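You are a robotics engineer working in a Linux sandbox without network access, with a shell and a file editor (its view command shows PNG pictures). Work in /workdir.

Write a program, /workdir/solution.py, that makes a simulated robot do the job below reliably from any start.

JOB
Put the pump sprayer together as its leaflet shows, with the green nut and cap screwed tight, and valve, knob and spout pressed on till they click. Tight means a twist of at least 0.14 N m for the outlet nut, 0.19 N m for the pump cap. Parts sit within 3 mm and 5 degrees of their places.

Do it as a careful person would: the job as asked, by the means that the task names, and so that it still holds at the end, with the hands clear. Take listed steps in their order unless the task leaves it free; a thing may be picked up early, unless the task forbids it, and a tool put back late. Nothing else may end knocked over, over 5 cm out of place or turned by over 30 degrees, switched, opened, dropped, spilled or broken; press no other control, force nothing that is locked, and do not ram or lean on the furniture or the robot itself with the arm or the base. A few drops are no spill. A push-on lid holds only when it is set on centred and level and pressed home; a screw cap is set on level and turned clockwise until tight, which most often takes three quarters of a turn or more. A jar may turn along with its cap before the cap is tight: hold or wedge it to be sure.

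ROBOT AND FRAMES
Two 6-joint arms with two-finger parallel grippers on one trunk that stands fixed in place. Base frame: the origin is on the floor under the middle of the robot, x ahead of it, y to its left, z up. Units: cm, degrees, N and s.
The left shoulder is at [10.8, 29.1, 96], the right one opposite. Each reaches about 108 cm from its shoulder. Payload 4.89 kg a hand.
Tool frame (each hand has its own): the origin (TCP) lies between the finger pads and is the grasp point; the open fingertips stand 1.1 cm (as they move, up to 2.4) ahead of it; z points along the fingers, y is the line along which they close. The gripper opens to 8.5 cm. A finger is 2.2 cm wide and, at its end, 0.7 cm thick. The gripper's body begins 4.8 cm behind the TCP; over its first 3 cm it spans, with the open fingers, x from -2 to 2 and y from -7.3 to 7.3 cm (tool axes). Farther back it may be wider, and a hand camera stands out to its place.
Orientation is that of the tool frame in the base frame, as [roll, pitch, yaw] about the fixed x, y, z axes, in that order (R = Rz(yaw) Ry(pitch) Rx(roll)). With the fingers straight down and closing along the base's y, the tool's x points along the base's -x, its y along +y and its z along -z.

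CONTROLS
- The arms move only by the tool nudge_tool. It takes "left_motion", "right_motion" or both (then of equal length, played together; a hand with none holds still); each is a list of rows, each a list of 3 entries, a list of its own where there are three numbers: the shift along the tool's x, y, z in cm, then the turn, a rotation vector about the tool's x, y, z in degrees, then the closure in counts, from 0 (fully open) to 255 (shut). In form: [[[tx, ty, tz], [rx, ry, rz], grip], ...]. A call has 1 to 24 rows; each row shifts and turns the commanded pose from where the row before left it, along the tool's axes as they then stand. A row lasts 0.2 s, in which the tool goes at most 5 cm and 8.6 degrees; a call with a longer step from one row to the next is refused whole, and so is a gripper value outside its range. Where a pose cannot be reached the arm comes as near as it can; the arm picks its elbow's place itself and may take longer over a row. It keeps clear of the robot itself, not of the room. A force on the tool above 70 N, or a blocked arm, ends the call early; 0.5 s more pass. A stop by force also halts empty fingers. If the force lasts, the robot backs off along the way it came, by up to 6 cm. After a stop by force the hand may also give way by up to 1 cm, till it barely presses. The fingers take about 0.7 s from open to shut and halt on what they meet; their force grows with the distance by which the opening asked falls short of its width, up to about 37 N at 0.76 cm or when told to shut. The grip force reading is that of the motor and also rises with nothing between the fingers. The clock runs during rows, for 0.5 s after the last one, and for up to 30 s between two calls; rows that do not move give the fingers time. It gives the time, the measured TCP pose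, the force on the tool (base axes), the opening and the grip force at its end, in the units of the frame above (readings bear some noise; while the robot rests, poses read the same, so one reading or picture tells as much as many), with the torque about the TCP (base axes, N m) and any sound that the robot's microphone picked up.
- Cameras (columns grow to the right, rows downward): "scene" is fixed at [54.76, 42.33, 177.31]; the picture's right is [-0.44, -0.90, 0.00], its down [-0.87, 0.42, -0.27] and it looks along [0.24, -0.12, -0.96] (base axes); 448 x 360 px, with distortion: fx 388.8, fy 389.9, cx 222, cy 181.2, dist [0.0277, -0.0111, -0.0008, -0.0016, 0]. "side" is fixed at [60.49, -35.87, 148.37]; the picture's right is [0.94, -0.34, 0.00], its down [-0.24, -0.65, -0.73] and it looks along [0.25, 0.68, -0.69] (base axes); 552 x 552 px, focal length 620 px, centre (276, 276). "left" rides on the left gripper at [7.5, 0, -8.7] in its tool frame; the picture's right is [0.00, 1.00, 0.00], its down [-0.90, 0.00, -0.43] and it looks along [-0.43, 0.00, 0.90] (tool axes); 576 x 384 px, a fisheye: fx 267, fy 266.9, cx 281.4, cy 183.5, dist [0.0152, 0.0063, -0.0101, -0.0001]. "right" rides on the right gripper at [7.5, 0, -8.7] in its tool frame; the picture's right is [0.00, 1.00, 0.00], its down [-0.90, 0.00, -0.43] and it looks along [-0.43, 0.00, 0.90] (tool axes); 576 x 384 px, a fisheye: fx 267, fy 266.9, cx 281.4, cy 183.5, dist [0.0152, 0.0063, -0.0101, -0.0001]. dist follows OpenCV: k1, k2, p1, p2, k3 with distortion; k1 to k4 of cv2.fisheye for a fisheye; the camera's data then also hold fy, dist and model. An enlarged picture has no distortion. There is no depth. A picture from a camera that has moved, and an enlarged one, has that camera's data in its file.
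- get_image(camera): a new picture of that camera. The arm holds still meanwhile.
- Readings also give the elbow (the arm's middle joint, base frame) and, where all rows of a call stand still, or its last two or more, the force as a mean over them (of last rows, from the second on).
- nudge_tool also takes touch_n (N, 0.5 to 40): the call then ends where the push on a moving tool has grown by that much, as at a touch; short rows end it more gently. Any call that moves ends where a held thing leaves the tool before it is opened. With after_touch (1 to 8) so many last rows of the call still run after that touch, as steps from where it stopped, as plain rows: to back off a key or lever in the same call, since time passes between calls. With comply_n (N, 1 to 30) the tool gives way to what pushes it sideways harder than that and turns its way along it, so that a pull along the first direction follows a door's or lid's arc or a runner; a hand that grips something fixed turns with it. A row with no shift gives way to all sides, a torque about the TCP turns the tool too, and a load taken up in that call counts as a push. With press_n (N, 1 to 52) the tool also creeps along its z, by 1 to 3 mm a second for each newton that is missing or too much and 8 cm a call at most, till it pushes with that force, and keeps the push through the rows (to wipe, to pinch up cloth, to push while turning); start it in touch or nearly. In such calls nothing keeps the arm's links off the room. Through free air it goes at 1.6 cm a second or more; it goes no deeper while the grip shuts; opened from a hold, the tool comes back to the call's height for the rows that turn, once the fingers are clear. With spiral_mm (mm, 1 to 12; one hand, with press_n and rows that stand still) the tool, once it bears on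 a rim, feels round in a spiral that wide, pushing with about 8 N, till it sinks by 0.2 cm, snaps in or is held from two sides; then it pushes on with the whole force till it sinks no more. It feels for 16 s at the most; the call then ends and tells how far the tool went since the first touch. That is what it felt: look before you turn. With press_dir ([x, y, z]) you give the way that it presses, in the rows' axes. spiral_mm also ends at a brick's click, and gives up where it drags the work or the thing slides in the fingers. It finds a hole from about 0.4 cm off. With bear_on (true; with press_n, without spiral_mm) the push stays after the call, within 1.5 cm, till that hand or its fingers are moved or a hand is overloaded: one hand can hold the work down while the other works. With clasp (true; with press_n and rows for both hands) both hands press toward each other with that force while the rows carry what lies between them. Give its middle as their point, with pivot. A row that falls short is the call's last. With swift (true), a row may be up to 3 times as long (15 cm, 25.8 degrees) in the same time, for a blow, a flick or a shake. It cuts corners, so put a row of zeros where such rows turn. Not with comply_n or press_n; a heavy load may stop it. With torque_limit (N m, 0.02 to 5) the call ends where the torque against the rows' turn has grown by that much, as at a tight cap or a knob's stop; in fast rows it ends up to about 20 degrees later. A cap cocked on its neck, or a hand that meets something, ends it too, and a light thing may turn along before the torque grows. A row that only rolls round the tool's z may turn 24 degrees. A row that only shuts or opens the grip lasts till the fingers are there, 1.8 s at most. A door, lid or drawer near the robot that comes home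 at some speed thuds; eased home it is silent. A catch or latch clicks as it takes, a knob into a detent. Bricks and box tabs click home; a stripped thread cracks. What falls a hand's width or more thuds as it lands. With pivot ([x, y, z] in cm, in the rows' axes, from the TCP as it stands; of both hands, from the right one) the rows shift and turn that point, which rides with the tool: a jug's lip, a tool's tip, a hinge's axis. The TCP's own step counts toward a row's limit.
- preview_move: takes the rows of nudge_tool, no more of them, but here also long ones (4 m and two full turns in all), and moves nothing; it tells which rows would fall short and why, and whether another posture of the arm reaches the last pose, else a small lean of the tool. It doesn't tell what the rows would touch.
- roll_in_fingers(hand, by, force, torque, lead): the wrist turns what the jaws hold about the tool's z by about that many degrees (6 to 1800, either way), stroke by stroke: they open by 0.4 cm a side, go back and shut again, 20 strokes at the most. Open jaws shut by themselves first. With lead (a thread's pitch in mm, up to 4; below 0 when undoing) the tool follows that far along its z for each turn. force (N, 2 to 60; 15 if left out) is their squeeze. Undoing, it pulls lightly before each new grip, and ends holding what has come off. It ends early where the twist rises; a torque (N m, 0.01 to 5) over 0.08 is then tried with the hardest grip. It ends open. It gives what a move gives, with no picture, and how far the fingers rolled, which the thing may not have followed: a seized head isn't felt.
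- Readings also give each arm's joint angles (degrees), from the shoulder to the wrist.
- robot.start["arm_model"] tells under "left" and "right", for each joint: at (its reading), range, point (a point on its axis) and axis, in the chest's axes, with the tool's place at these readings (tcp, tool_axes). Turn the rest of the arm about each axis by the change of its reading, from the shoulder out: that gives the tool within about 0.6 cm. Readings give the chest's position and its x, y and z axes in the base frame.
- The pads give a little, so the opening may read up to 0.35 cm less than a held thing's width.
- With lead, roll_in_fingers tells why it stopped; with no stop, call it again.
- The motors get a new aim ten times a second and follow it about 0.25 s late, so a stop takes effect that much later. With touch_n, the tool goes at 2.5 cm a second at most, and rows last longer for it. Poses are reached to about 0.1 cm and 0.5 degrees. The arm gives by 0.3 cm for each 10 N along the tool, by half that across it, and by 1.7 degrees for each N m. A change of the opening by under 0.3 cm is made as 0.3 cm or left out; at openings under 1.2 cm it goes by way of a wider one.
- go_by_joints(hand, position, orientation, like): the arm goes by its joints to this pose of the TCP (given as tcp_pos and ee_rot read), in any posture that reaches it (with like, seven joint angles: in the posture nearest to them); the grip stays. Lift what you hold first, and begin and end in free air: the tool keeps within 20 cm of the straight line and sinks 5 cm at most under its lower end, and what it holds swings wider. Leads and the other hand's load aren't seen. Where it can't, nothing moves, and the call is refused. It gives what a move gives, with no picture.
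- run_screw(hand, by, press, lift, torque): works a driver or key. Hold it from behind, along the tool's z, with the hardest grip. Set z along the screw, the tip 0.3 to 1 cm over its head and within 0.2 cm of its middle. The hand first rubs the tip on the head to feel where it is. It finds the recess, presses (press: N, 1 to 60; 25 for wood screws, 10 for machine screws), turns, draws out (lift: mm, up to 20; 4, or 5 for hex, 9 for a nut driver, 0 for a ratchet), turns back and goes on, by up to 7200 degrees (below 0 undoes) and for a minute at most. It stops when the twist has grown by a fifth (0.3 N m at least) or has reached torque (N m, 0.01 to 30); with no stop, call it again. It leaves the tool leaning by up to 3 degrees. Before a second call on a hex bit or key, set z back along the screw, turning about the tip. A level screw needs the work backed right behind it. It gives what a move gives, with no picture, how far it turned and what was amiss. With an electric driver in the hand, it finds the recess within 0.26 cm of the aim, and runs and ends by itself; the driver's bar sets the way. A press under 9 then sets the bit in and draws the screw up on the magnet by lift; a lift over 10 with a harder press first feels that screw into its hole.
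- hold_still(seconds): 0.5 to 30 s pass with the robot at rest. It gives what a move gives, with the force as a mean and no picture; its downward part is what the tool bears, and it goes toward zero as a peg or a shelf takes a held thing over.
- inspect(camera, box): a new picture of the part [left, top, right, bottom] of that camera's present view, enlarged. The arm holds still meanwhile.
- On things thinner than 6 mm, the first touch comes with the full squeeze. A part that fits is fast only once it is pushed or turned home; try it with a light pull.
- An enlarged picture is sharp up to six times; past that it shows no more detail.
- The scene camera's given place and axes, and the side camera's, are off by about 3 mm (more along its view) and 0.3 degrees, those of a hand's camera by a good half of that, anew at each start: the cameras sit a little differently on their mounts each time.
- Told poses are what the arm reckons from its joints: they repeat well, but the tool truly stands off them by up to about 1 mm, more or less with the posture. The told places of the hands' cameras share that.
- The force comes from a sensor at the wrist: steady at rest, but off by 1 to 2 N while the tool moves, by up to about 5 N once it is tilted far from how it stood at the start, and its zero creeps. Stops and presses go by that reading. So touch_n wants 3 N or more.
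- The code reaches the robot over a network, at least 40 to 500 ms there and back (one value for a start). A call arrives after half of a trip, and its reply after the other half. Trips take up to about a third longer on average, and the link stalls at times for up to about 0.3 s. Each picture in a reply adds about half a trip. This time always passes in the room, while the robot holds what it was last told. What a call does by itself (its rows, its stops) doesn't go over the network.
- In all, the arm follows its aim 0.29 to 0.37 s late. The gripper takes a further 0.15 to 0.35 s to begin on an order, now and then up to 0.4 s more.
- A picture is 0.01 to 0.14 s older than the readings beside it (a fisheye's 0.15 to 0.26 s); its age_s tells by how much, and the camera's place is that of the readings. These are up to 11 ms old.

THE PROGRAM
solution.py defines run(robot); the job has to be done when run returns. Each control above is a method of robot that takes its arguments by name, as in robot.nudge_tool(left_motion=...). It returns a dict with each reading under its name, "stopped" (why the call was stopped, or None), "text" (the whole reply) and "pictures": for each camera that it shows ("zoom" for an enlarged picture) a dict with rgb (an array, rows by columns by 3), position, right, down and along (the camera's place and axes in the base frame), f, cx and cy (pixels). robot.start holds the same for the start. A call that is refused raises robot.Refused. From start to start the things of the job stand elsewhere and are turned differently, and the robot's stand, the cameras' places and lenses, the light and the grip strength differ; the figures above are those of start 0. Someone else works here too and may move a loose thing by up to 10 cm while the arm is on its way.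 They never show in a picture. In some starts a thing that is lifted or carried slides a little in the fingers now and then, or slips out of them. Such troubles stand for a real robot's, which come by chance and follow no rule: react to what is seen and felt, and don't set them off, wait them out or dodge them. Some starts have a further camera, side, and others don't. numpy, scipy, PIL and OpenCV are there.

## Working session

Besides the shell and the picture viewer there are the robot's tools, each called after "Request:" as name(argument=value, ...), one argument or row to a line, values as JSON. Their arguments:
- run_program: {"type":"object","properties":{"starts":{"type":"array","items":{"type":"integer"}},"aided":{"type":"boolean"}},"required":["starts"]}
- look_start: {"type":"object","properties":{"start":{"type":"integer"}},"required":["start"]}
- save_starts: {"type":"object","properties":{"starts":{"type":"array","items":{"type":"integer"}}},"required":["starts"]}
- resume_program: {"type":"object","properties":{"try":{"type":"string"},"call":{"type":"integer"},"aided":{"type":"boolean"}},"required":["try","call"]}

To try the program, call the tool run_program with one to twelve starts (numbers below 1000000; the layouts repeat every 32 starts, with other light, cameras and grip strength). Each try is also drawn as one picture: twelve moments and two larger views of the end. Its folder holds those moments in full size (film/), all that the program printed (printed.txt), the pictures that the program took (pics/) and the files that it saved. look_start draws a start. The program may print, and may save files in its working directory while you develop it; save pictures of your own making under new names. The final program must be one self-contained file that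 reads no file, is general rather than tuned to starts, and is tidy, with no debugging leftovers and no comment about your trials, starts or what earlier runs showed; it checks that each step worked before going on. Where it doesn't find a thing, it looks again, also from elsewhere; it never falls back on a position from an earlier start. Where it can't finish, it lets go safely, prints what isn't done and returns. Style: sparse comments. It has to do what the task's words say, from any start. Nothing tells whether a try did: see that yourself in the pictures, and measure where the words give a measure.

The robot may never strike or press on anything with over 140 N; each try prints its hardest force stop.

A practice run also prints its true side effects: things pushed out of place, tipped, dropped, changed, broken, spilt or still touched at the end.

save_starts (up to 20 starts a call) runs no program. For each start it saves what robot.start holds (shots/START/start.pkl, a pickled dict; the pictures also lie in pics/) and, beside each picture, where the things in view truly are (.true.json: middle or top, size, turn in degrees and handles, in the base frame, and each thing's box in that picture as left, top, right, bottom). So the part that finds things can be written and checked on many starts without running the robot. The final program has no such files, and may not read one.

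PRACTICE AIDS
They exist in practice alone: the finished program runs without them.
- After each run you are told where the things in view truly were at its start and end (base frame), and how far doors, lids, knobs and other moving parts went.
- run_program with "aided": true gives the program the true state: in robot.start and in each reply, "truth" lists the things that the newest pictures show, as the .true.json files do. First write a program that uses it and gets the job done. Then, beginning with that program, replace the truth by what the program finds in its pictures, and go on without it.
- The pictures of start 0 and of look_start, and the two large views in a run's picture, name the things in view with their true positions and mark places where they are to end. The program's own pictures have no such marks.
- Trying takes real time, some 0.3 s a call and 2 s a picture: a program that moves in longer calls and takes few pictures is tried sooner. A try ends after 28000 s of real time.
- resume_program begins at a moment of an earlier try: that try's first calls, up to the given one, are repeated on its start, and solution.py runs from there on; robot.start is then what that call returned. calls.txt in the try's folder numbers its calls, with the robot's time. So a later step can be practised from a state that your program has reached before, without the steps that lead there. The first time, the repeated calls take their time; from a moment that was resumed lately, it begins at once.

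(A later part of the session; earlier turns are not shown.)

```bash
cd /workdir; cat src/03_vision.py src/04_arm.py
```

```text
# ---------------------------------------------------------------- vision

# hue, its tolerance, and the saturation from which a colour counts
COLOURS = {'green': (121, 28, 0.16), 'yellow': (53, 9, 0.35), 'orange': (21, 9, 0.3),
           'red': (2, 10, 0.25), 'blue': (214, 25, 0.2), 'wood': (36, 10, 0.25),
           'brass': (42, 14, 0.35)}

Outline = namedtuple('Outline', 'points pixels normals cues share')
Fit = namedtuple('Fit', 'pose score')
NO_FIT = Fit(None, 0.0)


def cue_map(cue, rgb):
    """An image that is higher inside what has this cue than around it."""
    if cue in COLOURS:
        hue, tolerance, least = COLOURS[cue]
        hues, saturation, value = cv2.split(cv2.cvtColor(np.maximum(rgb, 0), cv2.COLOR_RGB2HSV))
        saturation = saturation * value / (value + 8)
        return (ramp(np.abs(wrap(hues - hue)), 1.3 * tolerance, 0.7 * tolerance)
                * ramp(saturation, 0.6 * least, least + 0.25))[..., None]
    if cue == 'edge':
        return np.log(np.maximum(rgb, 0) + 6) * 1.5
    light = np.log(np.maximum(rgb.mean(-1, keepdims=True), 0) + 6)
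    return light * 2 if cue == 'light' else -light


def stitch(tiles):
    """One picture of enlarged ones that overlap, with their exposures evened out."""
    focal = tiles[0]['f']
    warps = [np.array([[1, 0, -t['cx']], [0, 1, -t['cy']]]) * focal / t['f'] for t in tiles]
    low = np.min([warp[:, 2] for warp in warps], 0)
    high = np.max([warp @ [*t['rgb'].shape[1::-1], 1] for warp, t in zip(warps, tiles)], 0)
    width, height = (high - low).astype(int)
    whole, filled = np.zeros((height, width, 3), np.float32), np.zeros((height, width), bool)
    for warp, tile in zip(warps, tiles):
        warp[:, 2] -= low
        padded = np.dstack([tile['rgb'], np.ones(tile['rgb'].shape[:2])]).astype(np.float32)
        placed = cv2.warpAffine(padded, warp, (width, height))
        rgb, covered = placed[..., :3], placed[..., 3] > 0.99
        shared = covered & filled
        if shared.any():
            rgb = rgb * whole[shared].mean() / rgb[shared].mean()
        whole[covered & ~filled] = rgb[covered & ~filled]
        filled |= covered
    return dict(tiles[0], rgb=whole, cx=-low[0], cy=-low[1])


class View:
    """A picture without distortion, with what hides things in it."""

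    def __init__(self, picture, white=1.0, mount=np.zeros(6)):
        self.rgb = (picture['rgb'] / white).astype(np.float32)
        self.focal, self.centre = picture['f'], np.array([picture['cx'], picture['cy']])
        self.size = np.array(self.rgb.shape[1::-1])
        self.told = frame(picture['position'], picture['along'], np.array(picture['right']))
        self.pose = self.told @ twist(mount)
        self.robot, self.things = Shape(), Shape()
        self.cache = {}

    @property
    def eye(self):
        return self.pose[:3, 3]

    def project(self, points):
        local = (points - self.eye) @ self.pose[:3, :3]
        return local[..., :2] / np.maximum(local[..., 2:], 0.5) * self.focal + self.centre

    def ray(self, pixels):
        flat = (np.asarray(pixels) - self.centre) / self.focal
        return np.concatenate([flat, np.ones_like(flat[..., :1])], -1) @ self.pose[:3, :3].T

    def on_plane(self, pixels, z):
        ray = self.ray(pixels)
        return self.eye + ray * (z - self.eye[2]) / np.minimum(ray[..., 2:], -0.02)

    def scale(self, point):
        """Pixels for each cm at that point."""
        return self.focal / max((point - self.eye) @ self.pose[:3, 2], 0.5)

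    def sample(self, pixels):
        return cv2.remap(self.rgb, pixels.astype(np.float32), None, cv2.INTER_LINEAR,
                         borderMode=cv2.BORDER_REPLICATE)

    def shows(self, points):
        pixels = self.project(points)
        inside = ((pixels > 4) & (pixels < self.size - 5)).all(1)
        margin = 0.2 + 0.006 * norm(points.mean(0) - self.eye)
        behind = 1 + 4 / norm(points - self.eye, axis=1)
        return (inside & ~self.robot.crossed(self.eye, points, margin, behind)
                & ~self.things.crossed(self.eye, points, -0.03, 1 - (behind - 1) / 30))

    def slopes(self, cue, step):
        """Gradients of a cue at a coarser resolution, with their strength levelled off."""
        if (cue, step) not in self.cache:
            small = cv2.GaussianBlur(self.rgb, (0, 0), 0.4 * step)[::step, ::step]
            image = cue_map(cue, np.ascontiguousarray(small))
            slope = np.stack([np.gradient(image, axis=1), np.gradient(image, axis=0)], -1)
            strength = norm(slope, axis=-1)
            slope = np.take_along_axis(slope, strength.argmax(-1)[..., None, None], 2)[:, :, 0]
            self.cache[cue, step] = -slope / (strength.max(-1, keepdims=True) + 0.07)
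        return self.cache[cue, step]


def outline(view, shape, pose, count=200):
    """Visible points on a shape's outline and rims, with their outward normals in the picture."""
    if shape.members:
        return joint_outline(view, shape.members, pose, count)
    loops = []
    for cue, points, *up in shape.hulls + shape.rims:
        if up and angle(pose[:3, :3] @ up[0], view.eye - apply(pose, points[0])) > 80:
            continue
        pixels = view.project(apply(pose, points)).astype(np.float32)
        order = cv2.convexHull(pixels, returnPoints=False)[:, 0]
        loops.append((cue, points[order], pixels[order]))
    starts, ends = (np.vstack([np.roll(loop[1], k, 0) for loop in loops]) for k in (0, -1))
    tails, heads = (np.vstack([np.roll(loop[2], k, 0) for loop in loops]) for k in (0, -1))
    owner = np.concatenate([np.full(len(loop[1]), i) for i, loop in enumerate(loops)])
    is_hole = np.array([False] * len(shape.hulls) + [cue == 'dark' for cue, *_ in shape.rims])
    lengths = norm(heads - tails, axis=1) * np.where(is_hole[owner], 3, 1) + 1e-9
    passed = np.cumsum(lengths)
    marks = np.arange(0.1, passed[-1], max(passed[-1] / (4 * count), 1.0))
    edge = np.searchsorted(passed, marks)
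    part = 1 - (passed[edge] - marks) / lengths[edge]
    points = starts[edge] + part[:, None] * (ends - starts)[edge]
    normals = unit((heads - tails)[edge][:, ::-1] * [1, -1])
    placed = apply(pose, points)
    pixels = view.project(placed)

    keep = np.ones(len(points), bool)
    is_rim = owner[edge] >= len(shape.hulls)
    probes = pixels + 0.6 * normals
    for _, _, loop in loops[:len(shape.hulls)]:
        within = np.flatnonzero(keep & ~is_rim & ((probes > loop.min(0)) & (probes < loop.max(0))).all(1))
        sides = (np.roll(loop, -1, 0) - loop)[:, ::-1] * [1, -1]
        keep[within] = (probes[within] @ sides.T - (loop * sides).sum(1)).max(1) > 0
    if is_rim.any():
        keep[is_rim] = ~shape.crossed(apply(inv(pose), view.eye), points[is_rim], -0.13)
    chosen = np.flatnonzero(keep)
    chosen = chosen[np.linspace(0, len(chosen) - 1, min(count, len(chosen))).astype(int)]
    seen = view.shows(placed[chosen])
    chosen = chosen[seen]
    cues = np.array([loop[0] for loop in loops])[owner[edge[chosen]]]
    return Outline(points[chosen], pixels[chosen], normals[chosen], cues, seen.mean())


def joint_outline(view, members, pose, count):
    """The outlines of a thing and of the parts on it, less what they hide of one another."""
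    eye, lines = apply(inv(pose), view.eye), []
    for i, (shape, at) in enumerate(members):
        line = outline(view, shape, pose @ at, count // 3 if i else count)
        points, keep = apply(at, line.points), np.ones(len(line.points), bool)
        for other, place in members[:i] + members[i + 1:]:
            keep &= ~other.crossed(apply(inv(place), eye), apply(inv(place), points), -0.03, 0.995)
        lines.append(Outline(points[keep], line.pixels[keep], line.normals[keep], line.cues[keep],
                             line.share))
    return Outline(*map(np.concatenate, list(zip(*lines))[:4]), lines[0].share)


def find_edges(view, line, reach):
    """For each outline point, how far out along its normal the edge lies, and how clear it is."""
    pitch = max(0.5, reach / 12)
    steps = np.arange(-1 - round(reach / pitch) - 5, round(reach / pitch) + 7) * pitch
    along = line.normals[:, ::-1] * [1, -1]
    strips = line.pixels[:, None] + steps[:, None] * line.normals[:, None]
    profile = sum(view.sample(strips + k * along[:, None]) for k in (-1.2, 0, 1.2)) / 3
    score = np.zeros(profile.shape[:2])
    for cue in set(line.cues):
        rows = line.cues == cue
        slope = -gaussian_filter1d(cue_map(cue, profile[rows]), 1.5, axis=1, order=1)
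        score[rows] = np.abs(slope).max(-1) if cue == 'edge' else np.maximum(slope[..., 0], 0)
    score /= score + 0.04
    peak = (score >= np.roll(score, 1, 1)) & (score >= np.roll(score, -1, 1))
    rank = score * peak * np.exp(-0.35 * (steps / reach) ** 2) * (np.abs(steps) <= reach + pitch)
    rows, best = np.arange(len(score)), rank.argmax(1)
    clarity = score[rows, best] * (rank[rows, best] > 0)

    contrast = norm(gaussian_filter1d(profile, 1.5, axis=1, order=1), axis=-1)
    around = np.clip(best[:, None] + np.arange(-3, 4), 1, len(steps) - 2)
    best = around[rows, contrast[rows[:, None], around].argmax(1)]
    a, b, c = (contrast[rows, best + k] for k in (-1, 0, 1))
    fraction = np.clip(0.5 * (a - c) / np.minimum(a - 2 * b + c, -1e-6), -0.5, 0.5)
    return steps[best] + pitch * fraction, clarity


def refine(views, shape, guess, slack, axes=np.eye(3), reach=0.25):
    """Moves a pose onto the edges. Slack is how far it may be off along and about the axes."""
    pivot = pose_of(apply(guess, shape.middle), axes)
    move, pose = np.zeros(6), guess
    prior = np.diag(1 / np.square(np.asarray(slack, float)))
    for narrowing in (1, 0.7, 0.45, 0.3, 0.15, 0.1, 0.1):
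        slopes, offsets, weights, widths, shares = [], [], [], [], []
        for view in views:
            line = outline(view, shape, pose)
            shares.append(line.share)
            if len(line.points) < 8:
                continue
            width = max(1.5, reach * narrowing * view.scale(pivot[:3, 3]))
            offset, clarity = find_edges(view, line, width)
            placed = apply(pose, line.points)
            depth = (placed - view.eye) @ view.pose[:3, 2]
            inward = -((line.pixels - view.centre) * line.normals).sum(1)
            push = np.c_[line.normals * view.focal, inward] / depth[:, None] @ view.pose[:3, :3].T
            swing = np.radians(np.cross(placed - pivot[:3, 3], push))
            slopes.append(np.c_[push @ axes, swing @ axes])
            offsets.append(offset)
            weights.append(clarity)
            widths.append(np.full(len(offset), width))
        if not slopes:
            return NO_FIT
        slopes = np.vstack(slopes)
        offsets, weights, widths = map(np.concatenate, (offsets, weights, widths))
        step = np.zeros(6)
        for _ in range(4):
            miss = offsets - slopes @ step
            weight = 0.3 * (weights / (1 + (3 * miss / widths) ** 2)) ** 2
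            step = np.linalg.solve(slopes.T * weight @ slopes + prior,
                                   slopes.T @ (weight * offsets) - prior @ move)
        move = move + step
        pose = pivot @ twist(move) @ inv(pivot) @ guess
    found = np.abs(offsets - slopes @ step) < 1.2
    return Fit(pose, np.mean(found * ramp(weights, 0.1, 0.4)) * min(1, 0.5 + max(shares)))


def match(view, shape, guess, spread, keep_height=True, detail=30):
    """Slides a pose's outline over the picture; gives the best score and the pose moved there."""
    middle = apply(guess, shape.middle)
    scale = view.scale(middle)
    step = max(1, round(scale / np.clip(detail / shape.extent, detail / 20, detail / 2.7)))
    line = outline(view, shape, guess, 110)
    if line.share < 0.2:
        return 0.0, guess
    span = int(min(spread * scale / step, 150)) + 1
    score = np.zeros((2 * span + 1, 2 * span + 1), np.float32)
    for cue in set(line.cues):
        padded = np.pad(view.slopes(cue, step), ((span, span + 1), (span, span + 1), (0, 0)))
        rows = line.cues == cue
        for (u, v), (a, b) in zip(np.round(line.pixels[rows] / step).astype(int), line.normals[rows]):
            window = padded[v:v + len(score), u:u + len(score)]
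            agreement = window[..., 0] * a + window[..., 1] * b
            score += np.abs(agreement) if cue == 'edge' else np.maximum(agreement, -0.3)
    row, column = np.unravel_index(score.argmax(), score.shape)
    pixel = view.project(middle) + (np.array([column, row]) - span) * step
    if keep_height:
        moved = view.on_plane(pixel, middle[2])
    else:
        moved = view.eye + view.ray(pixel) * view.focal / scale
    return score.max() / len(line.points) * min(1, 0.5 + line.share), shift(moved - middle) @ guess


def locate(view, shape, guesses, spread, slack, axes=np.eye(3), keep_height=True):
    """The best fit of a shape within that spread of any of the guesses."""
    for detail, kept in ((30, 8), (75, 3)):
        ranked = sorted((match(view, shape, guess, spread, keep_height, detail) for guess in guesses),
                        key=lambda item: -item[0])
        guesses = [pose for score, pose in ranked[:kept] if score > 0.7 * ranked[0][0]]
        spread = min(spread, 0.12 * shape.extent)
        if not guesses:
            return NO_FIT
    best = NO_FIT
    for guess in guesses:
        pose, support = refine([view], shape, guess, slack, axes, max(0.25, 0.03 * shape.extent))
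        if support:
            score = (support + match(view, shape, pose, 0, keep_height, 75)[0]) / 2
            best = max(best, Fit(pose, score), key=lambda fit: fit.score)
    return best


# ---------------------------------------------------------------- the arm

UPPER_ARM, FOREARM, WRIST_SIDE, WRIST_OUT, HAND_LENGTH = 42.5, 39.2, 13.4, 10.0, 24.2
FULL_GAP, GIVE = 8.5, 0.048
CAMERA = frame((7.5, 0, -8.7), (-0.43, 0, 0.903), Y)

Posture = namedtuple('Posture', 'elbow wrist centre out across bend roll')


def fingertip(gap):
    """How far the fingertips stand ahead of the TCP at that opening."""
    return np.sqrt(32.66 - (gap / 2 - 0.58) ** 2) - 3.33


def finger_shape(gap):
    shape, inner, tip = Shape(), gap / 2, fingertip(gap)
    for side in (HOME, turn(Z, 180)):
        shape.box(None, (-1.1, 1.1), (inner, inner + 0.7), (tip - 3.8, tip), side)
        shape.box(None, (-0.8, 0.8), (inner + 0.7, inner + 1.4), (tip - 4.2, tip - 0.6), side)
    return shape


def palm_shape(gap):
    shape, inner, tip = Shape(), gap / 2, fingertip(gap)
    for side in (HOME, turn(Z, 180)):
        shape.box(None, (-1.5, 1.5), (inner, inner + 3.2), (tip - 5.7, tip - 4.0), side)
        shape.box(None, (-2, 2), (inner, 6.1 + 0.15 * gap), (-9.5, tip - 5.7), side)
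    shape.box(None, (-2, 2), (-4.2, 4.2), (-10.5, -4.8)).rod(3.8, -14, -8.4)
    return shape.box(None, (-5.4, -2.9), (-1.8, 1.8), (-12.2, -8.4))


@functools.lru_cache(None)
def hand_points(gap):
    """Points on the fingers, and on the rest of the hand with its camera."""
    camera = Shape().box(None, (6.4, 10), (-2.2, 2.2), (-11.7, -8.4))
    return finger_shape(gap).skin(0.75), palm_shape(gap).add(camera).skin(2.0)


class Arm:
    """One arm: where its links lie for a pose of the tool, and its moves."""

    def __init__(self, robot, side):
        self.robot, self.side = robot, side
        self.reading = robot.start
        self.base = np.add(robot.start['arm_model'][side]['point'][0], robot.start['chest position'])
        self.offset = -WRIST_SIDE if side == 'left' else WRIST_SIDE
        self.aim = self.pose
        self.first_heading = heading(self.aim[:3, 3] - self.base)
        self.closure = round(255 * max(0, 1 - self.gap / FULL_GAP))

    def read(self, name):
        return np.array(self.reading[f'{self.side}_{name}'], float)

    @property
    def pose(self):
        rotation = Rotation.from_euler('xyz', self.read('ee_rot'), degrees=True)
        return pose_of(self.read('tcp_pos'), rotation.as_matrix())

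    @property
    def gap(self):
        return float(self.read('finger_gap'))

    def posture(self, poses):
        poses = np.reshape(poses, (-1, 4, 4))
        x, y, z, position = poses[:, :3].transpose(2, 0, 1)
        centre = position - HAND_LENGTH * z
        away = centre - self.base
        pan = np.arctan2(away[:, 1], away[:, 0])
        pan -= np.arcsin(np.clip(self.offset / norm(away[:, :2], axis=1), -1, 1))
        ahead = np.stack([np.cos(pan), np.sin(pan), 0 * pan], 1)
        across = np.cross(Z, ahead)
        out = unit(np.cross(z, across))
        wrist = centre - WRIST_OUT * out - self.offset * across
        far, high = ((wrist - self.base) * ahead).sum(1), wrist[:, 2] - self.base[2]
        cosine = (far ** 2 + high ** 2 - UPPER_ARM ** 2 - FOREARM ** 2) / (2 * UPPER_ARM * FOREARM)
        bend = np.arccos(np.clip(cosine, -1, 1))
        lift = np.arctan2(far, high) - np.arctan2(FOREARM * np.sin(bend),
                                                  UPPER_ARM + FOREARM * np.cos(bend))
        elbow = self.base + UPPER_ARM * (np.sin(lift)[:, None] * ahead + np.cos(lift)[:, None] * Z)
        roll = np.arctan2((y * out).sum(1), -(x * out).sum(1))
        return Posture(elbow, wrist, centre, out, across, np.degrees(bend), np.degrees(roll))

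    def strain(self, poses):
        """A cost for each pose that grows toward the joints' limits, and is infinite past them."""
        poses = np.reshape(poses, (-1, 4, 4))
        posture = self.posture(poses)
        sideways = np.abs(angle(poses[:, :3, 2], posture.across) - 90)
        cost = (2 * ramp(posture.bend, 40, 10) ** 2 + ramp(posture.bend, 125, 150)
                + ramp(np.abs(posture.roll), 60, 165) ** 2 + ramp(sideways, 45, 65))
        within = ((posture.bend > 10) & (posture.bend < 150) & (np.abs(posture.roll) < 166)
                  & (sideways < 65))
        return np.where(within, cost, np.inf)

    def balls(self, poses):
        """Centres and radii of balls that hold the links, for each pose."""
        poses = np.reshape(poses, (-1, 4, 4))
        posture = self.posture(poses)
        beside = self.offset * posture.across
        chains = ((poses[:, :3, 3] - 16 * poses[:, :3, 2], posture.centre, 3, 5.0),
                  (posture.centre, posture.wrist + beside, 3, 6.0),
                  (posture.wrist + beside, posture.wrist, 3, 6.8),
                  (posture.wrist, posture.elbow, 8, 5.5),
                  (posture.elbow, posture.elbow + beside, 3, 8.0))
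        centres = [np.linspace(a, b, count, axis=1) for a, b, count, _ in chains]
        return np.hstack(centres), np.concatenate([[r] * count for *_, count, r in chains])

    def hand_shape(self):
        return Shape().add(finger_shape(self.gap), self.pose).add(palm_shape(self.gap), self.pose)

    def shape(self):
        shape = self.hand_shape()
        centres, radii = self.balls(self.pose)
        for centre, radius in zip(centres[0], 0.75 * radii):
            shape.rod(radius, -radius, radius, shift(centre))
        return shape

    def rolled(self, pose, roll):
        """The pose turned about the tool's z till the last joint stands at that angle."""
        return pose @ turn(Z, roll - self.posture(pose).roll[0])

    def glide(self, a, b):
        """Poses from a to b on a straight way that keeps the last joint within its range."""
        first, last = self.posture([a, b]).roll
        axis, lean = np.cross(a[:3, 2], b[:3, 2]) + 1e-9, angle(a[:3, 2], b[:3, 2])
        count = int(max(distance(a, b) / 4.5, abs(last - first) / 8, lean / 8)) + 1
        while True:
            poses = [self.rolled(shift((b - a)[:3, 3] * s) @ turn(axis, lean * s, a[:3, 3]) @ a,
                                 first + (last - first) * s) for s in np.arange(count + 1) / count]
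            if max(norm(rotation_between(*pair)) for pair in zip(poses, poses[1:])) < 8.3:
                return poses[1:]
            count += 1

    def follow(self, poses, **options):
        """Moves through the poses, a row for each; tells why it stopped early, if it did."""
        for first in range(0, len(poses), 24):
            rows = []
            for pose in poses[first:first + 24]:
                rows.append([apply(inv(self.aim), pose[:3, 3]).tolist(),
                             rotation_between(self.aim, pose).tolist(), self.closure])
                self.aim = pose
            self.reading = self.robot.nudge_tool(**{f'{self.side}_motion': rows}, **options)
            if self.reading['stopped']:
                self.aim = self.pose
                return self.reading['stopped']
            if 'press_n' in options:
                self.aim = self.pose @ shift(0, 0, GIVE * abs(self.read('force')[2]))
                return None
        self.track()
        return None

    def track(self):
        """Corrects the reckoned aim by what the motors' rounding doesn't explain."""
        pose = self.pose
        error = np.r_[(pose - self.aim)[:3, 3], self.aim[:3, :3] @ rotation_between(self.aim, pose)]
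        rounding = np.repeat([0.06, 0.35], 3)
        excess = twist(error - np.clip(error, -rounding, rounding))
        self.aim = pose_of(self.aim[:3, 3] + excess[:3, 3], excess[:3, :3] @ self.aim[:3, :3])

    def slide(self, goal, step=4.5, **options):
        return self.follow(straight(self.aim, goal, step), **options)

    def set_gap(self, gap):
        closure = int(np.clip(round(255 * (1 - gap / FULL_GAP)), 0, 255))
        if closure != self.closure:
            self.closure = closure
            self.follow([self.aim])

    def settle(self):
        self.reading = self.robot.hold_still(seconds=0.5)

    def tuck(self, swing=0):
        """A pose up near the shoulder, out of the scene camera's way."""
        spot = self.base + 29 * level(self.first_heading + np.sign(self.offset) * swing) + 16 * Z
        return self.rolled(frame(spot, -Z, X), 0)
```

```bash
cd /workdir; cat src/05_scene.py src/06_eyes.py
```

```text
# ---------------------------------------------------------------- where things are

PARTS = ('tube', 'nut', 'valve', 'ring', 'barrel', 'plunger', 'cap', 'knob', 'spout')
# how a part comes to rest on its side: the slant of its axis, and its turns about that axis
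LYING = {'tube': (87, [0]), 'nut': (90, [0]), 'valve': (90, [0]), 'barrel': (86.7, [0]),
         'plunger': (92.5, [0]), 'cap': (90, [0]), 'knob': (68, [0]), 'spout': (90, [82, -82])}
UPSIDE_DOWN = ('nut', 'valve', 'barrel', 'cap', 'knob')
HOLES = {'tube': TUBE_HOLE @ shift(0, 0, 1.2), 'plunger': PLUNGER_HOLE @ shift(0, 0, 1.2)}
BLOB_CUES = {'tube': 'blue', 'nut': 'green', 'valve': 'red', 'ring': 'orange', 'cap': 'green',
             'knob': 'yellow', 'spout': 'dark', 'block': 'wood', 'rest': 'wood'}
FLAT = (2, 2, 0.01, 0.01, 0.01, 10)


def resting(name, pose):
    """The pose shifted so that the part rests on the table with its middle over the origin."""
    middle = apply(pose, SHAPES[name].middle)
    return shift(-middle[0], -middle[1], TABLE_Z - apply(pose, SHAPES[name].corners)[:, 2].min()) @ pose


def stances(name, step=15, any_way=True):
    """The ways in which a thing is laid out on the table, or else may have fallen there."""
    turns = [turn(Z, yaw) for yaw in range(0, 360, step)]
    poses = turns if name in ('tank', 'block') else [] if name in ('tube', 'spout') else [HOME]
    if any_way and name in UPSIDE_DOWN:
        poses.append(turn(X, 180))
    if name in LYING and (any_way or name in ('nut', 'valve', 'spout')):
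        slant, rolls = LYING[name]
        poses += [pose @ turn(Y, slant) @ turn(Z, roll) for pose in turns for roll in rolls]
    return [resting(name, pose) for pose in poses]


class Scene:
    """The last known pose of each thing. A part that has a seat on a thing goes with it."""

    def __init__(self):
        self.poses, self.seats = {}, {}

    def put(self, name, pose):
        self.poses[name] = pose
        self.poses.update({part: pose @ self.seats[part][1] for part in self.riders(name)})

    def seat(self, name, base, seat):
        self.seats[name] = base, seat
        self.poses[name] = self.poses[base] @ seat

    def forget(self, name):
        self.poses.pop(name, None)
        self.seats.pop(name, None)

    def riders(self, name):
        return [part for part, (base, _) in self.seats.items() if base == name]

    def whole(self, name):
        """The shape of a thing with the parts on it."""
        shape = Shape().add(SHAPES[name])
        for part in self.riders(name):
            shape.add(SHAPES[part], self.seats[part][1])
        return shape

    def around(self, name):
        """The shape of all that may hide a thing."""
        return self.shape(skip=('table', name, *self.riders(name)))

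    def highest(self, names=None, skip=()):
        names = names or set(self.poses) - {'table', 'leaflet', *skip}
        return max(apply(self.poses[name], SHAPES[name].corners)[:, 2].max() for name in names)

    def middle(self, name):
        return apply(self.poses[name], SHAPES[name].middle)

    def shape(self, skip=()):
        shape = Shape()
        for name, pose in self.poses.items():
            if name not in skip:
                shape.add(SHAPES[name], pose)
        return shape

    def clearance(self, points, radii=0.0, skip=()):
        """The distance from each ball to the nearest thing, up to 4 cm."""
        flat = points.reshape(-1, 3)
        radii = np.broadcast_to(radii, points.shape[:-1]).ravel()
        best = np.full(len(flat), 4.0)
        for name, pose in self.poses.items():
            if name not in skip:
                offset = flat - self.middle(name)
                reach = 999 if name == 'table' else 1.3 * SHAPES[name].extent + 4 + radii
                close = np.flatnonzero(np.einsum('ij,ij->i', offset, offset) < reach ** 2)
                gaps = SHAPES[name].gap(apply(inv(pose), flat[close])) - radii[close]
                best[close] = np.minimum(best[close], gaps)
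        return best.reshape(points.shape[:-1])

    def table_points(self, step, border=0.0):
        xs, ys = (np.linspace(border - h, h - border, round(2 * (h - border) / step) + 1)
                  for h in TABLE_HALF)
        return apply(self.poses['table'], [(x, y, 0) for x in xs for y in ys])

    def over_table(self, points, border=0.0):
        local = apply(inv(self.poses['table']), points)
        return (np.abs(local[..., :2]) < np.subtract(TABLE_HALF, border)).all(-1)

    def white(self, view):
        """The colour cast of a camera, from the well-lit part of the grey table."""
        points = self.table_points(1.5, 2)
        colours = view.sample(view.project(points[view.shows(points)])[None])[0]
        colours = colours[colours.mean(1) > np.percentile(colours.mean(1), 40)]
        colour = np.median(colours, 0)
        return colour / colour.mean()

    def find_table(self, view):
        """Finds the table and the leaflet, which stands at its back."""
        ahead = view.on_plane(view.size / 2, TABLE_Z)
        guesses = [standing(*ahead[:2], yaw) for yaw in range(0, 180, 3)]
        table = locate(view, SHAPES['table'], guesses, 45, FLAT).pose
        if table is None:
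            return False
        options = []
        for quarter in range(4):
            pose = table @ turn(Z, 90 * quarter)
            if angle(pose[:3, 0], pose[:3, 3] * [1, 1, 0]) < 75:
                guesses = [pose @ standing(8, y, yaw, 0) for y in (-10, 10) for yaw in range(-16, 17, 4)]
                options.append((locate(view, SHAPES['leaflet'], guesses, 14, FLAT), pose))
        leaflet, table = max(options, key=lambda option: option[0].score)
        table = locate(view, SHAPES['table'], [table @ turn(Z, yaw) for yaw in (-2, 0, 2)], 3, FLAT)
        if min(table.score, leaflet.score) < 0.25:
            return False
        self.poses.update(table=table.pose, leaflet=leaflet.pose)
        return True

    def blobs(self, view, name):
        """Places on the table that have the colour of a thing."""
        smooth = cv2.GaussianBlur(view.rgb, (0, 0), 1.2)
        if BLOB_CUES[name] == 'dark':
            grey = np.clip(smooth.mean(-1), 0, 255).astype(np.uint8)
            mask = grey < 0.5 * cv2.medianBlur(grey, 2 * round(view.focal / 40) + 1)
        else:
            mask = cue_map(BLOB_CUES[name], smooth)[..., 0] > 0.4
        mask = cv2.morphologyEx(mask.astype(np.uint8), cv2.MORPH_OPEN, np.ones((3, 3)))
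        _, _, stats, centres = cv2.connectedComponentsWithStats(mask)
        spots = view.on_plane(centres[1:], TABLE_Z + (5 if name == 'block' else 1.3))
        areas = stats[1:, cv2.CC_STAT_AREA] / np.array([view.scale(spot) for spot in spots]) ** 2
        likely = self.over_table(spots, -2) & (areas > 0.7)
        if likely.any():
            likely &= ~view.things.crossed(view.eye, spots) & ~view.robot.crossed(view.eye, spots)
        return [spots[i] for i in np.argsort(-areas) if likely[i]][:12]

    def best_at(self, view, name, spots, spread, any_way):
        """The best fit of a thing that rests on the table near any of these spots."""
        shape = self.whole(name)
        for step in (15, 5):
            best, poses = NO_FIT, stances(name, step, any_way)
            for spot in spots if poses else []:
                fit = locate(view, shape, [shift(*spot[:2], 0) @ pose for pose in poses], spread, FLAT)
                if fit.score > best.score and self.has_room(name, fit.pose):
                    best = fit
            if not best.score:
                break
            spots, spread = [apply(best.pose, SHAPES[name].middle)], 0.6 * shape.extent
        return best

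    def has_room(self, name, pose):
        corners = apply(pose, SHAPES[name].corners)
        return (self.over_table(corners.mean(0))
                and self.clearance(corners, skip=('table', name, *self.riders(name))).min() > -0.9)

    def search(self, view, name, any_way=False):
        """The best fit of a thing anywhere on the table."""
        view.things = self.around(name)
        extent = SHAPES[name].extent
        if name in BLOB_CUES:
            spread = 1.5 + (1.2 if name == 'tube' else 0.4) * extent
            return self.best_at(view, name, self.blobs(view, name), spread, any_way)
        return self.best_at(view, name, self.table_points(2 * extent, extent), 1.25 * extent, any_way)


# ---------------------------------------------------------------- cameras

class Overhead:
    """The scene camera, enlarged tile by tile."""

    def __init__(self, robot, arms):
        self.robot, self.arms, self.white = robot, arms, 1.0
        self.size = np.array(robot.start['pictures']['scene']['rgb'].shape[1::-1])

    def picture(self):
        tile, tiles = np.round(self.size / 2.8), []
        for cell in sorted(itertools.product((0, 0.5, 1), repeat=2), key=lambda c: -c.count(0.5)):
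            corner = np.round((self.size - tile) * cell)
            box = np.r_[corner, corner + tile].astype(int).tolist()
            tiles.append(self.robot.inspect(camera='scene', box=box)['pictures']['zoom'])
        return stitch(tiles)

    def view(self, picture=None):
        view = View(picture or self.picture(), self.white)
        for arm in self.arms:
            view.robot.add(arm.shape())
        return view


class HandCamera:
    def __init__(self, robot, arm):
        self.robot, self.arm = robot, arm
        self.white, self.mount = 1.0, np.zeros(6)
        lens = robot.start['pictures'][arm.side]
        self.focal, self.centre = lens['f'], np.array([lens['cx'], lens['cy']])
        self.size = np.array(lens['rgb'].shape[1::-1])

    def view(self, points, border=12):
        """A view of these points, as large as it can be."""
        self.arm.settle()
        local = apply(inv(self.arm.pose @ CAMERA), points)
        off_axis = np.radians(angle(local, Z))[:, None]
        pixels = np.clip(self.centre + self.focal * off_axis * unit(local[:, :2]), 0, self.size)
        half = np.clip(np.ptp(pixels, axis=0).max() / 2 + border, 50, self.size[1] / 2)
        middle = np.clip((pixels.min(0) + pixels.max(0)) / 2, half, self.size - half)
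        box = np.r_[middle - half, middle + half].astype(int).tolist()
        picture = self.robot.inspect(camera=self.arm.side, box=box)['pictures']['zoom']
        view = View(picture, self.white, self.mount)
        view.robot = self.arm.hand_shape()
        return view

    def calibrate(self, sightings, tank):
        """Solves for the camera's mount and the tank's pose from fits in several views."""
        marks = np.vstack([circle(5.6, 10.4, 6), circle(1.6, 13, 4), circle(6.2, 5, 3),
                           apply(OUTLET, circle(0.5, 12, 3)), apply(VALVE_BOSS, circle(0.5, 12, 3))])
        seen = [view.project(apply(pose, marks)) for view, pose in sightings]
        spread = np.r_[[0.3] * 3, [0.3] * 3, 9, 9, 90, [0.03] * 3 * len(sightings)]

        def placed(unknown):
            return shift(*unknown[6:8], 0) @ tank @ turn(Z, unknown[8])

        def misses(unknown):
            parts = [unknown / spread]
            for (view, _), pixels, slip in zip(sightings, seen, unknown[9:].reshape(-1, 3)):
                view.pose = shift(slip) @ view.told @ twist(unknown[:6])
                parts.append((view.project(apply(placed(unknown), marks)) - pixels).ravel())
            return np.concatenate(parts)

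        unknown = least_squares(misses, np.zeros(len(spread)), x_scale=spread, loss='soft_l1').x
        self.mount = unknown[:6]
        return placed(unknown), np.sqrt(np.mean(misses(unknown)[len(spread):] ** 2))
```

```bash
cd /workdir; cat src/07_hand.py
```

```text
# ---------------------------------------------------------------- handling

# The fingers aim at the point of the part's axis at that height and reach past it. The hand
# leans from the axis by one of the slants, is turned about it by one of the yaws, and may
# stand aside from it to pinch a wall.
Grip = namedtuple('Grip', 'width height reach slants yaws aside', defaults=[range(0, 360, 15), 0])
Plan = namedtuple('Plan', 'cost tool width')
NO_PLAN = Plan(np.inf, None, 0)
STAND_OFF, LEEWAY = 6.0, 1.0
LONG = ('tube', 'barrel', 'plunger')


def pinches(grip, slant, part):
    """The poses of the tool for a grip, as far as they point down and stay off the table."""
    tip = fingertip(grip.width)
    lean = shift(0, 0, grip.height) @ turn(Y, 180 + slant) @ shift(0, grip.aside, grip.reach - tip)
    tools = np.array([part @ turn(Z, yaw) @ lean for yaw in grip.yaws])
    tools = tools[workable(tools)]
    ends = list(itertools.product((-1.1, 1.1), (-grip.width / 2 - 1.2, grip.width / 2 + 1.2), [tip]))
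    too_low = np.maximum(TABLE_Z + 0.15 - apply_each(tools, np.array(ends))[..., 2].min(1), 0)
    tools[:, :3, 3] += tools[:, :3, 2] * (too_low / tools[:, 2, 2])[:, None]
    return tools[too_low < 1.2]


def workable(tools):
    return (tools[:, 2, 2] < -0.53) & (np.abs(tools[:, 2, 1]) < 0.3)


def awkward(tools):
    lean = angle(tools[:, :3, 2], -Z) / 45
    return (lean + lean ** 2) / 2 + 4 * np.abs(tools[:, 2, 1])


def spins(step=15):
    return np.array([turn(Z, yaw) for yaw in range(0, 360, step)])


class Hand:
    """The working arm with its camera: it plans its ways, looks, picks up and sets down."""

    def __init__(self, robot, arm, scene):
        self.arm, self.scene, self.camera = arm, scene, HandCamera(robot, arm)
        self.held, self.hold, self.width = None, HOME, 0.0

    def room(self, tools, gap, skip=()):
        """For each pose of the tool, the clearance of fingers, hand and arm beyond their margins."""
        fingers, palm = (apply_each(tools, points) for points in hand_points(round(gap, 1)))
        free = self.scene.clearance
        room = np.min([free(fingers, skip=(*skip, 'table')).min(1) - 0.1,
                       free(palm, skip=skip).min(1) - 0.5,
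                       free(*self.arm.balls(tools), skip=skip).min(1) - 0.8], axis=0)
        return np.where(fingers[..., 2].min(1) > TABLE_Z + 0.06, room, -1.0)

    def costs(self, tools, gap, skip=(), rise=2.0, back=STAND_OFF):
        """The cost of working at each pose, coming to it along the fingers or from above."""
        tools = np.reshape(tools, (-1, 4, 4))
        stages = (tools, tools @ shift(0, 0, -back), shift(0, 0, rise) @ tools)
        cost = np.mean([self.arm.strain(stage) for stage in stages], axis=0)
        least = np.full(len(tools), 4.0)
        for stage in stages:
            able = np.isfinite(cost) & (least > 0)
            if able.any():
                least[able] = np.minimum(least[able], self.room(stage[able], gap, skip))
        return np.where(least > 0, cost + 2 * ramp(least, 2.0, 0) ** 2, np.inf)

    def effort(self, tools):
        """A small cost for being far from the present pose."""
        rolls = self.arm.posture(tools).roll - self.arm.posture(self.arm.aim).roll
        return (norm(tools[:, :3, 3] - self.arm.aim[:3, 3], axis=1) / 100 + np.abs(rolls) / 300
                + angle(tools[:, :3, 2], self.arm.aim[:3, 2]) / 200)

    def shortfall(self, path):
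        """By how much a way lacks clearance; less is asked of it near its ends."""
        poses = np.array([self.arm.aim] + [pose for a, b in zip([self.arm.aim] + path, path)
                                           for pose in straight(a, b, 2.3)])
        if not np.isfinite(self.arm.strain(poses[1:])).all():
            return np.inf
        room = self.room(poses, self.arm.gap, (self.held,))
        if self.held:
            load = apply_each(poses @ self.hold, SHAPES[self.held].skin(1.0))
            room = np.minimum(room, self.scene.clearance(load, skip=(self.held,)).min(1))
        tips = poses[:, :3, 3]
        asked = np.minimum(room[0] + 0.15 * norm(tips - tips[0], axis=1),
                           room[-1] + 0.15 * norm(tips - tips[-1], axis=1))
        return (np.minimum(asked - 0.05, 1.6) - room).max()

    def ways(self, goal):
        """Ways to a pose, the more careful ones first: over all things on the table, then lower."""
        arm, start = self.arm, self.arm.aim
        if distance(start, goal) < 7:
            yield arm.glide(start, goal)
        ends = np.vstack([Z * fingertip(0), apply(self.hold, SHAPES[self.held].corners) if self.held else Z])
        below = max(-(ends @ pose[2, :3]).min() for pose in (start, goal))
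        low = max(start[2, 3], goal[2, 3])
        safe = max(low, self.scene.highest(skip=(self.held,)) + below + 2)
        detours = itertools.product(safe + np.array([0, 4, 9, 15]), (0, 7, 16, 28))
        for top, back in [*sorted(detours, key=sum), ((low + safe) / 2, 0), (low, 0), (low, 7)]:
            a, b = (shift((top - p[2, 3]) * Z + back * unit((arm.base - p[:3, 3]) * [1, 1, 0])) @ p
                    for p in (start, goal))
            yield straight(start, a) + arm.glide(a, b) + [b] + straight(b, goal)
        yield arm.glide(start, goal)

    def travel(self, goal):
        least, best = np.inf, None
        for path in self.ways(goal):
            lack = self.shortfall(path)
            if lack < least:
                least, best = lack, path
            if lack <= 0:
                break
        if least > 1.0:
            raise Trouble('there is no clear way')
        self.check(self.arm.follow(best))

    def check(self, stopped):
        if self.held and self.arm.gap < self.width - 0.6:
            name, self.held = self.held, None
            raise Trouble(f'the {name} left the fingers')
        if stopped:
            raise Trouble(f'the arm was stopped: {stopped}')

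    def viewpoint(self, target, away, roll=None):
        """The best pose from which the camera sees a point that far ahead of the fingers."""
        leans = [turn(level(azimuth), lean) for lean in (0, 12, 25, 40, 55)
                 for azimuth in range(0, 360, 30 if lean else 360)]
        tools = [shift(target) @ lean @ turn(Y, 180) @ shift(0, 0, -away) for lean in leans]
        tools = np.array([self.arm.rolled(tool, r) for tool in tools
                          for r in (range(-120, 121, 40) if roll is None else [roll])])
        cost = (self.costs(tools, self.arm.gap, (self.held,), 0, 0) + self.effort(tools)
                + angle(tools[:, :3, 2], -Z) / 25)
        things = self.scene.shape(skip=('table', self.held))
        for i in np.flatnonzero(np.isfinite(cost)):
            eye = apply(tools[i], CAMERA[:3, 3])
            cost[i] += 2 * things.crossed(eye, target + circle(1, 0, 6), 0, 0.75).mean()
        if not np.isfinite(cost.min()):
            raise Trouble('there is no place to look from')
        return tools[cost.argmin()]

    def view_of(self, *names, grow=1.0):
        points = np.vstack([apply(self.scene.poses[name], SHAPES[name].corners) for name in names])
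        view = self.camera.view(np.vstack([points + grow * d for d in (X, -X, Y, -Y)]))
        view.things = self.scene.shape(skip=('table', *names))
        return view

    def calibrate(self):
        """Looks at the tank from several sides, to learn how the camera sits on the hand."""
        scene, sightings = self.scene, []
        self.arm.set_gap(FULL_GAP)
        for roll, away in ((0, 16), (-95, 9), (0, 8), (95, 9)):
            self.travel(self.viewpoint(apply(scene.poses['tank'], (0, 0, 11)), away, roll))
            if not sightings:
                view = self.camera.view(scene.poses['tank'][:3, 3] + circle(30, 0))
                view.things = scene.shape(skip=('table',))
                self.camera.white = self.camera.white * scene.white(view)
            view = self.camera.view(apply(scene.poses['tank'], circle(7.3, 10.4)))
            view.things = scene.shape(skip=('table', 'tank'))
            guesses = [scene.poses['tank'] @ turn(Z, yaw) for yaw in (-6, -3, 0, 3, 6)]
            fit = locate(view, SHAPES['tank'], guesses, 2.0, (1, 1, 0.5, 0.6, 0.6, 5))
            if fit.score < 0.5:
                raise Trouble('the tank is not where it was')
            sightings.append((view, fit.pose))
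        tank, miss = self.camera.calibrate(sightings, scene.poses['tank'])
        if miss > 2.5:
            raise Trouble('the views of the tank disagree')
        scene.put('tank', tank)

    def best_tool(self, name, goals, hold, width, rise=2.0):
        """The cost and the pose of the tool that best bring a part, so held, to one of the goals."""
        if name != 'spout':
            goals = (goals[:, None] @ spins()).reshape(-1, 4, 4)
        tools = goals @ inv(hold)
        tools = tools[workable(tools)]
        if not len(tools):
            return np.inf, None
        cost = self.costs(tools, width + LEEWAY, (name,), rise) + self.effort(tools) + awkward(tools)
        return cost.min(), tools[cost.argmin()]

    def pick_costs(self, name, part, grip, slant, rise=2.0):
        if name != 'spout' and angle(part[:3, 2], Z) % 170 > 20:
            part = frame(part[:3, 3], part[:3, 2], Z)
        tools = pinches(grip, slant, part)
        if not len(tools):
            return tools, np.array([np.inf])
        cost = self.costs(tools, grip.width + LEEWAY, (name,), rise) + self.effort(tools)
        foot_hidden = name in LONG and slant > 25
        return tools, cost + awkward(tools) + foot_hidden

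    def plan(self, name, grips, goals, rise=2.0):
        """The best way to take a part by one of the grips, so that it can go to one of the goals."""
        part, best = self.scene.poses[name], NO_PLAN
        for rank, grip in enumerate(grips):
            for slant in sorted({*grip.slants, *np.negative(grip.slants)}, key=abs):
                tools, cost = self.pick_costs(name, part, grip, slant, rise)
                for i in np.argsort(cost)[:2 if name == 'spout' else 1]:
                    if cost[i] + rank < best.cost:
                        onward = self.best_tool(name, goals, inv(tools[i]) @ part, grip.width)[0]
                        if cost[i] + rank + onward < best.cost:
                            best = Plan(cost[i] + rank + onward, tools[i], grip.width)
        return best

    def take(self, name, plan, rise=2.0):
        arm = self.arm
        arm.set_gap(plan.width + LEEWAY)
        self.check(arm.slide(plan.tool @ shift(0, 0, -3.5)))
        self.check(arm.slide(plan.tool, 0.5, touch_n=5))
        arm.set_gap(plan.width - 0.8)
        if abs(arm.gap - plan.width + 0.1) > 0.45:
            self.let_go(plan.width)
            raise Trouble(f'the {name} was missed')
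        self.held, self.width = name, arm.gap
        self.scene.seats.pop(name, None)
        self.hold = inv(arm.pose) @ self.scene.poses[name]
        self.hold[1, 3] = (inv(plan.tool) @ self.scene.poses[name])[1, 3]
        self.check(arm.slide(shift(0, 0, rise) @ arm.aim, 1.5))

    def let_go(self, width=None, back=STAND_OFF):
        arm = self.arm
        if self.held:
            self.scene.put(self.held, arm.pose @ self.hold)
        self.held = None
        arm.set_gap((width or self.width) + LEEWAY)
        self.check(arm.slide(arm.aim @ shift(0, 0, -back), 2.0))

    def see_hold(self, view):
        """Measures how the part sits in the fingers; small slips are the likelier ones."""
        tool, shape = self.arm.pose, SHAPES[self.held]
        view.things = Shape()
        pads, slack = (0, 0, fingertip(self.width) - 0.7), (0.3, 0.1, 0.15, 0.7, 8, 0.7)
        if self.held == 'spout':
            slack = (0.3, 0.1, 0.15, 4, 8, 4)
        best = NO_FIT
        for slips, spread, doubt in (((0,), 0.25, 0), (range(-30, 31, 3), 1.5, 0.1)):
            guesses = [tool @ turn(Y, slip, pads) @ self.hold for slip in slips]
            fit = locate(view, shape, guesses, spread, slack, tool[:3, :3], False)
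            if fit.score - doubt > best.score:
                best = fit
        if best.score < 0.35:
            raise Trouble(f'the {self.held} cannot be made out in the fingers')
        self.hold = inv(tool) @ best.pose
        self.scene.put(self.held, best.pose)

    def centre_over(self, point):
        """Shifts the hand till the foot of the held part is at that point."""
        arm = self.arm
        for _ in range(3):
            miss = point - (arm.pose @ self.hold)[:3, 3]
            if norm(miss[:2]) < 0.07 and abs(miss[2]) < 0.2:
                break
            self.check(arm.slide(shift(miss) @ arm.aim, 1.5))
            arm.settle()

    def lower(self, depth):
        """Goes straight down by that much, or till it touches; gives the height of the part's foot."""
        self.arm.slide(shift(0, 0, -depth) @ self.arm.aim, 0.45, touch_n=4)
        self.check(None)
        return (self.arm.pose @ self.hold)[2, 3]
```

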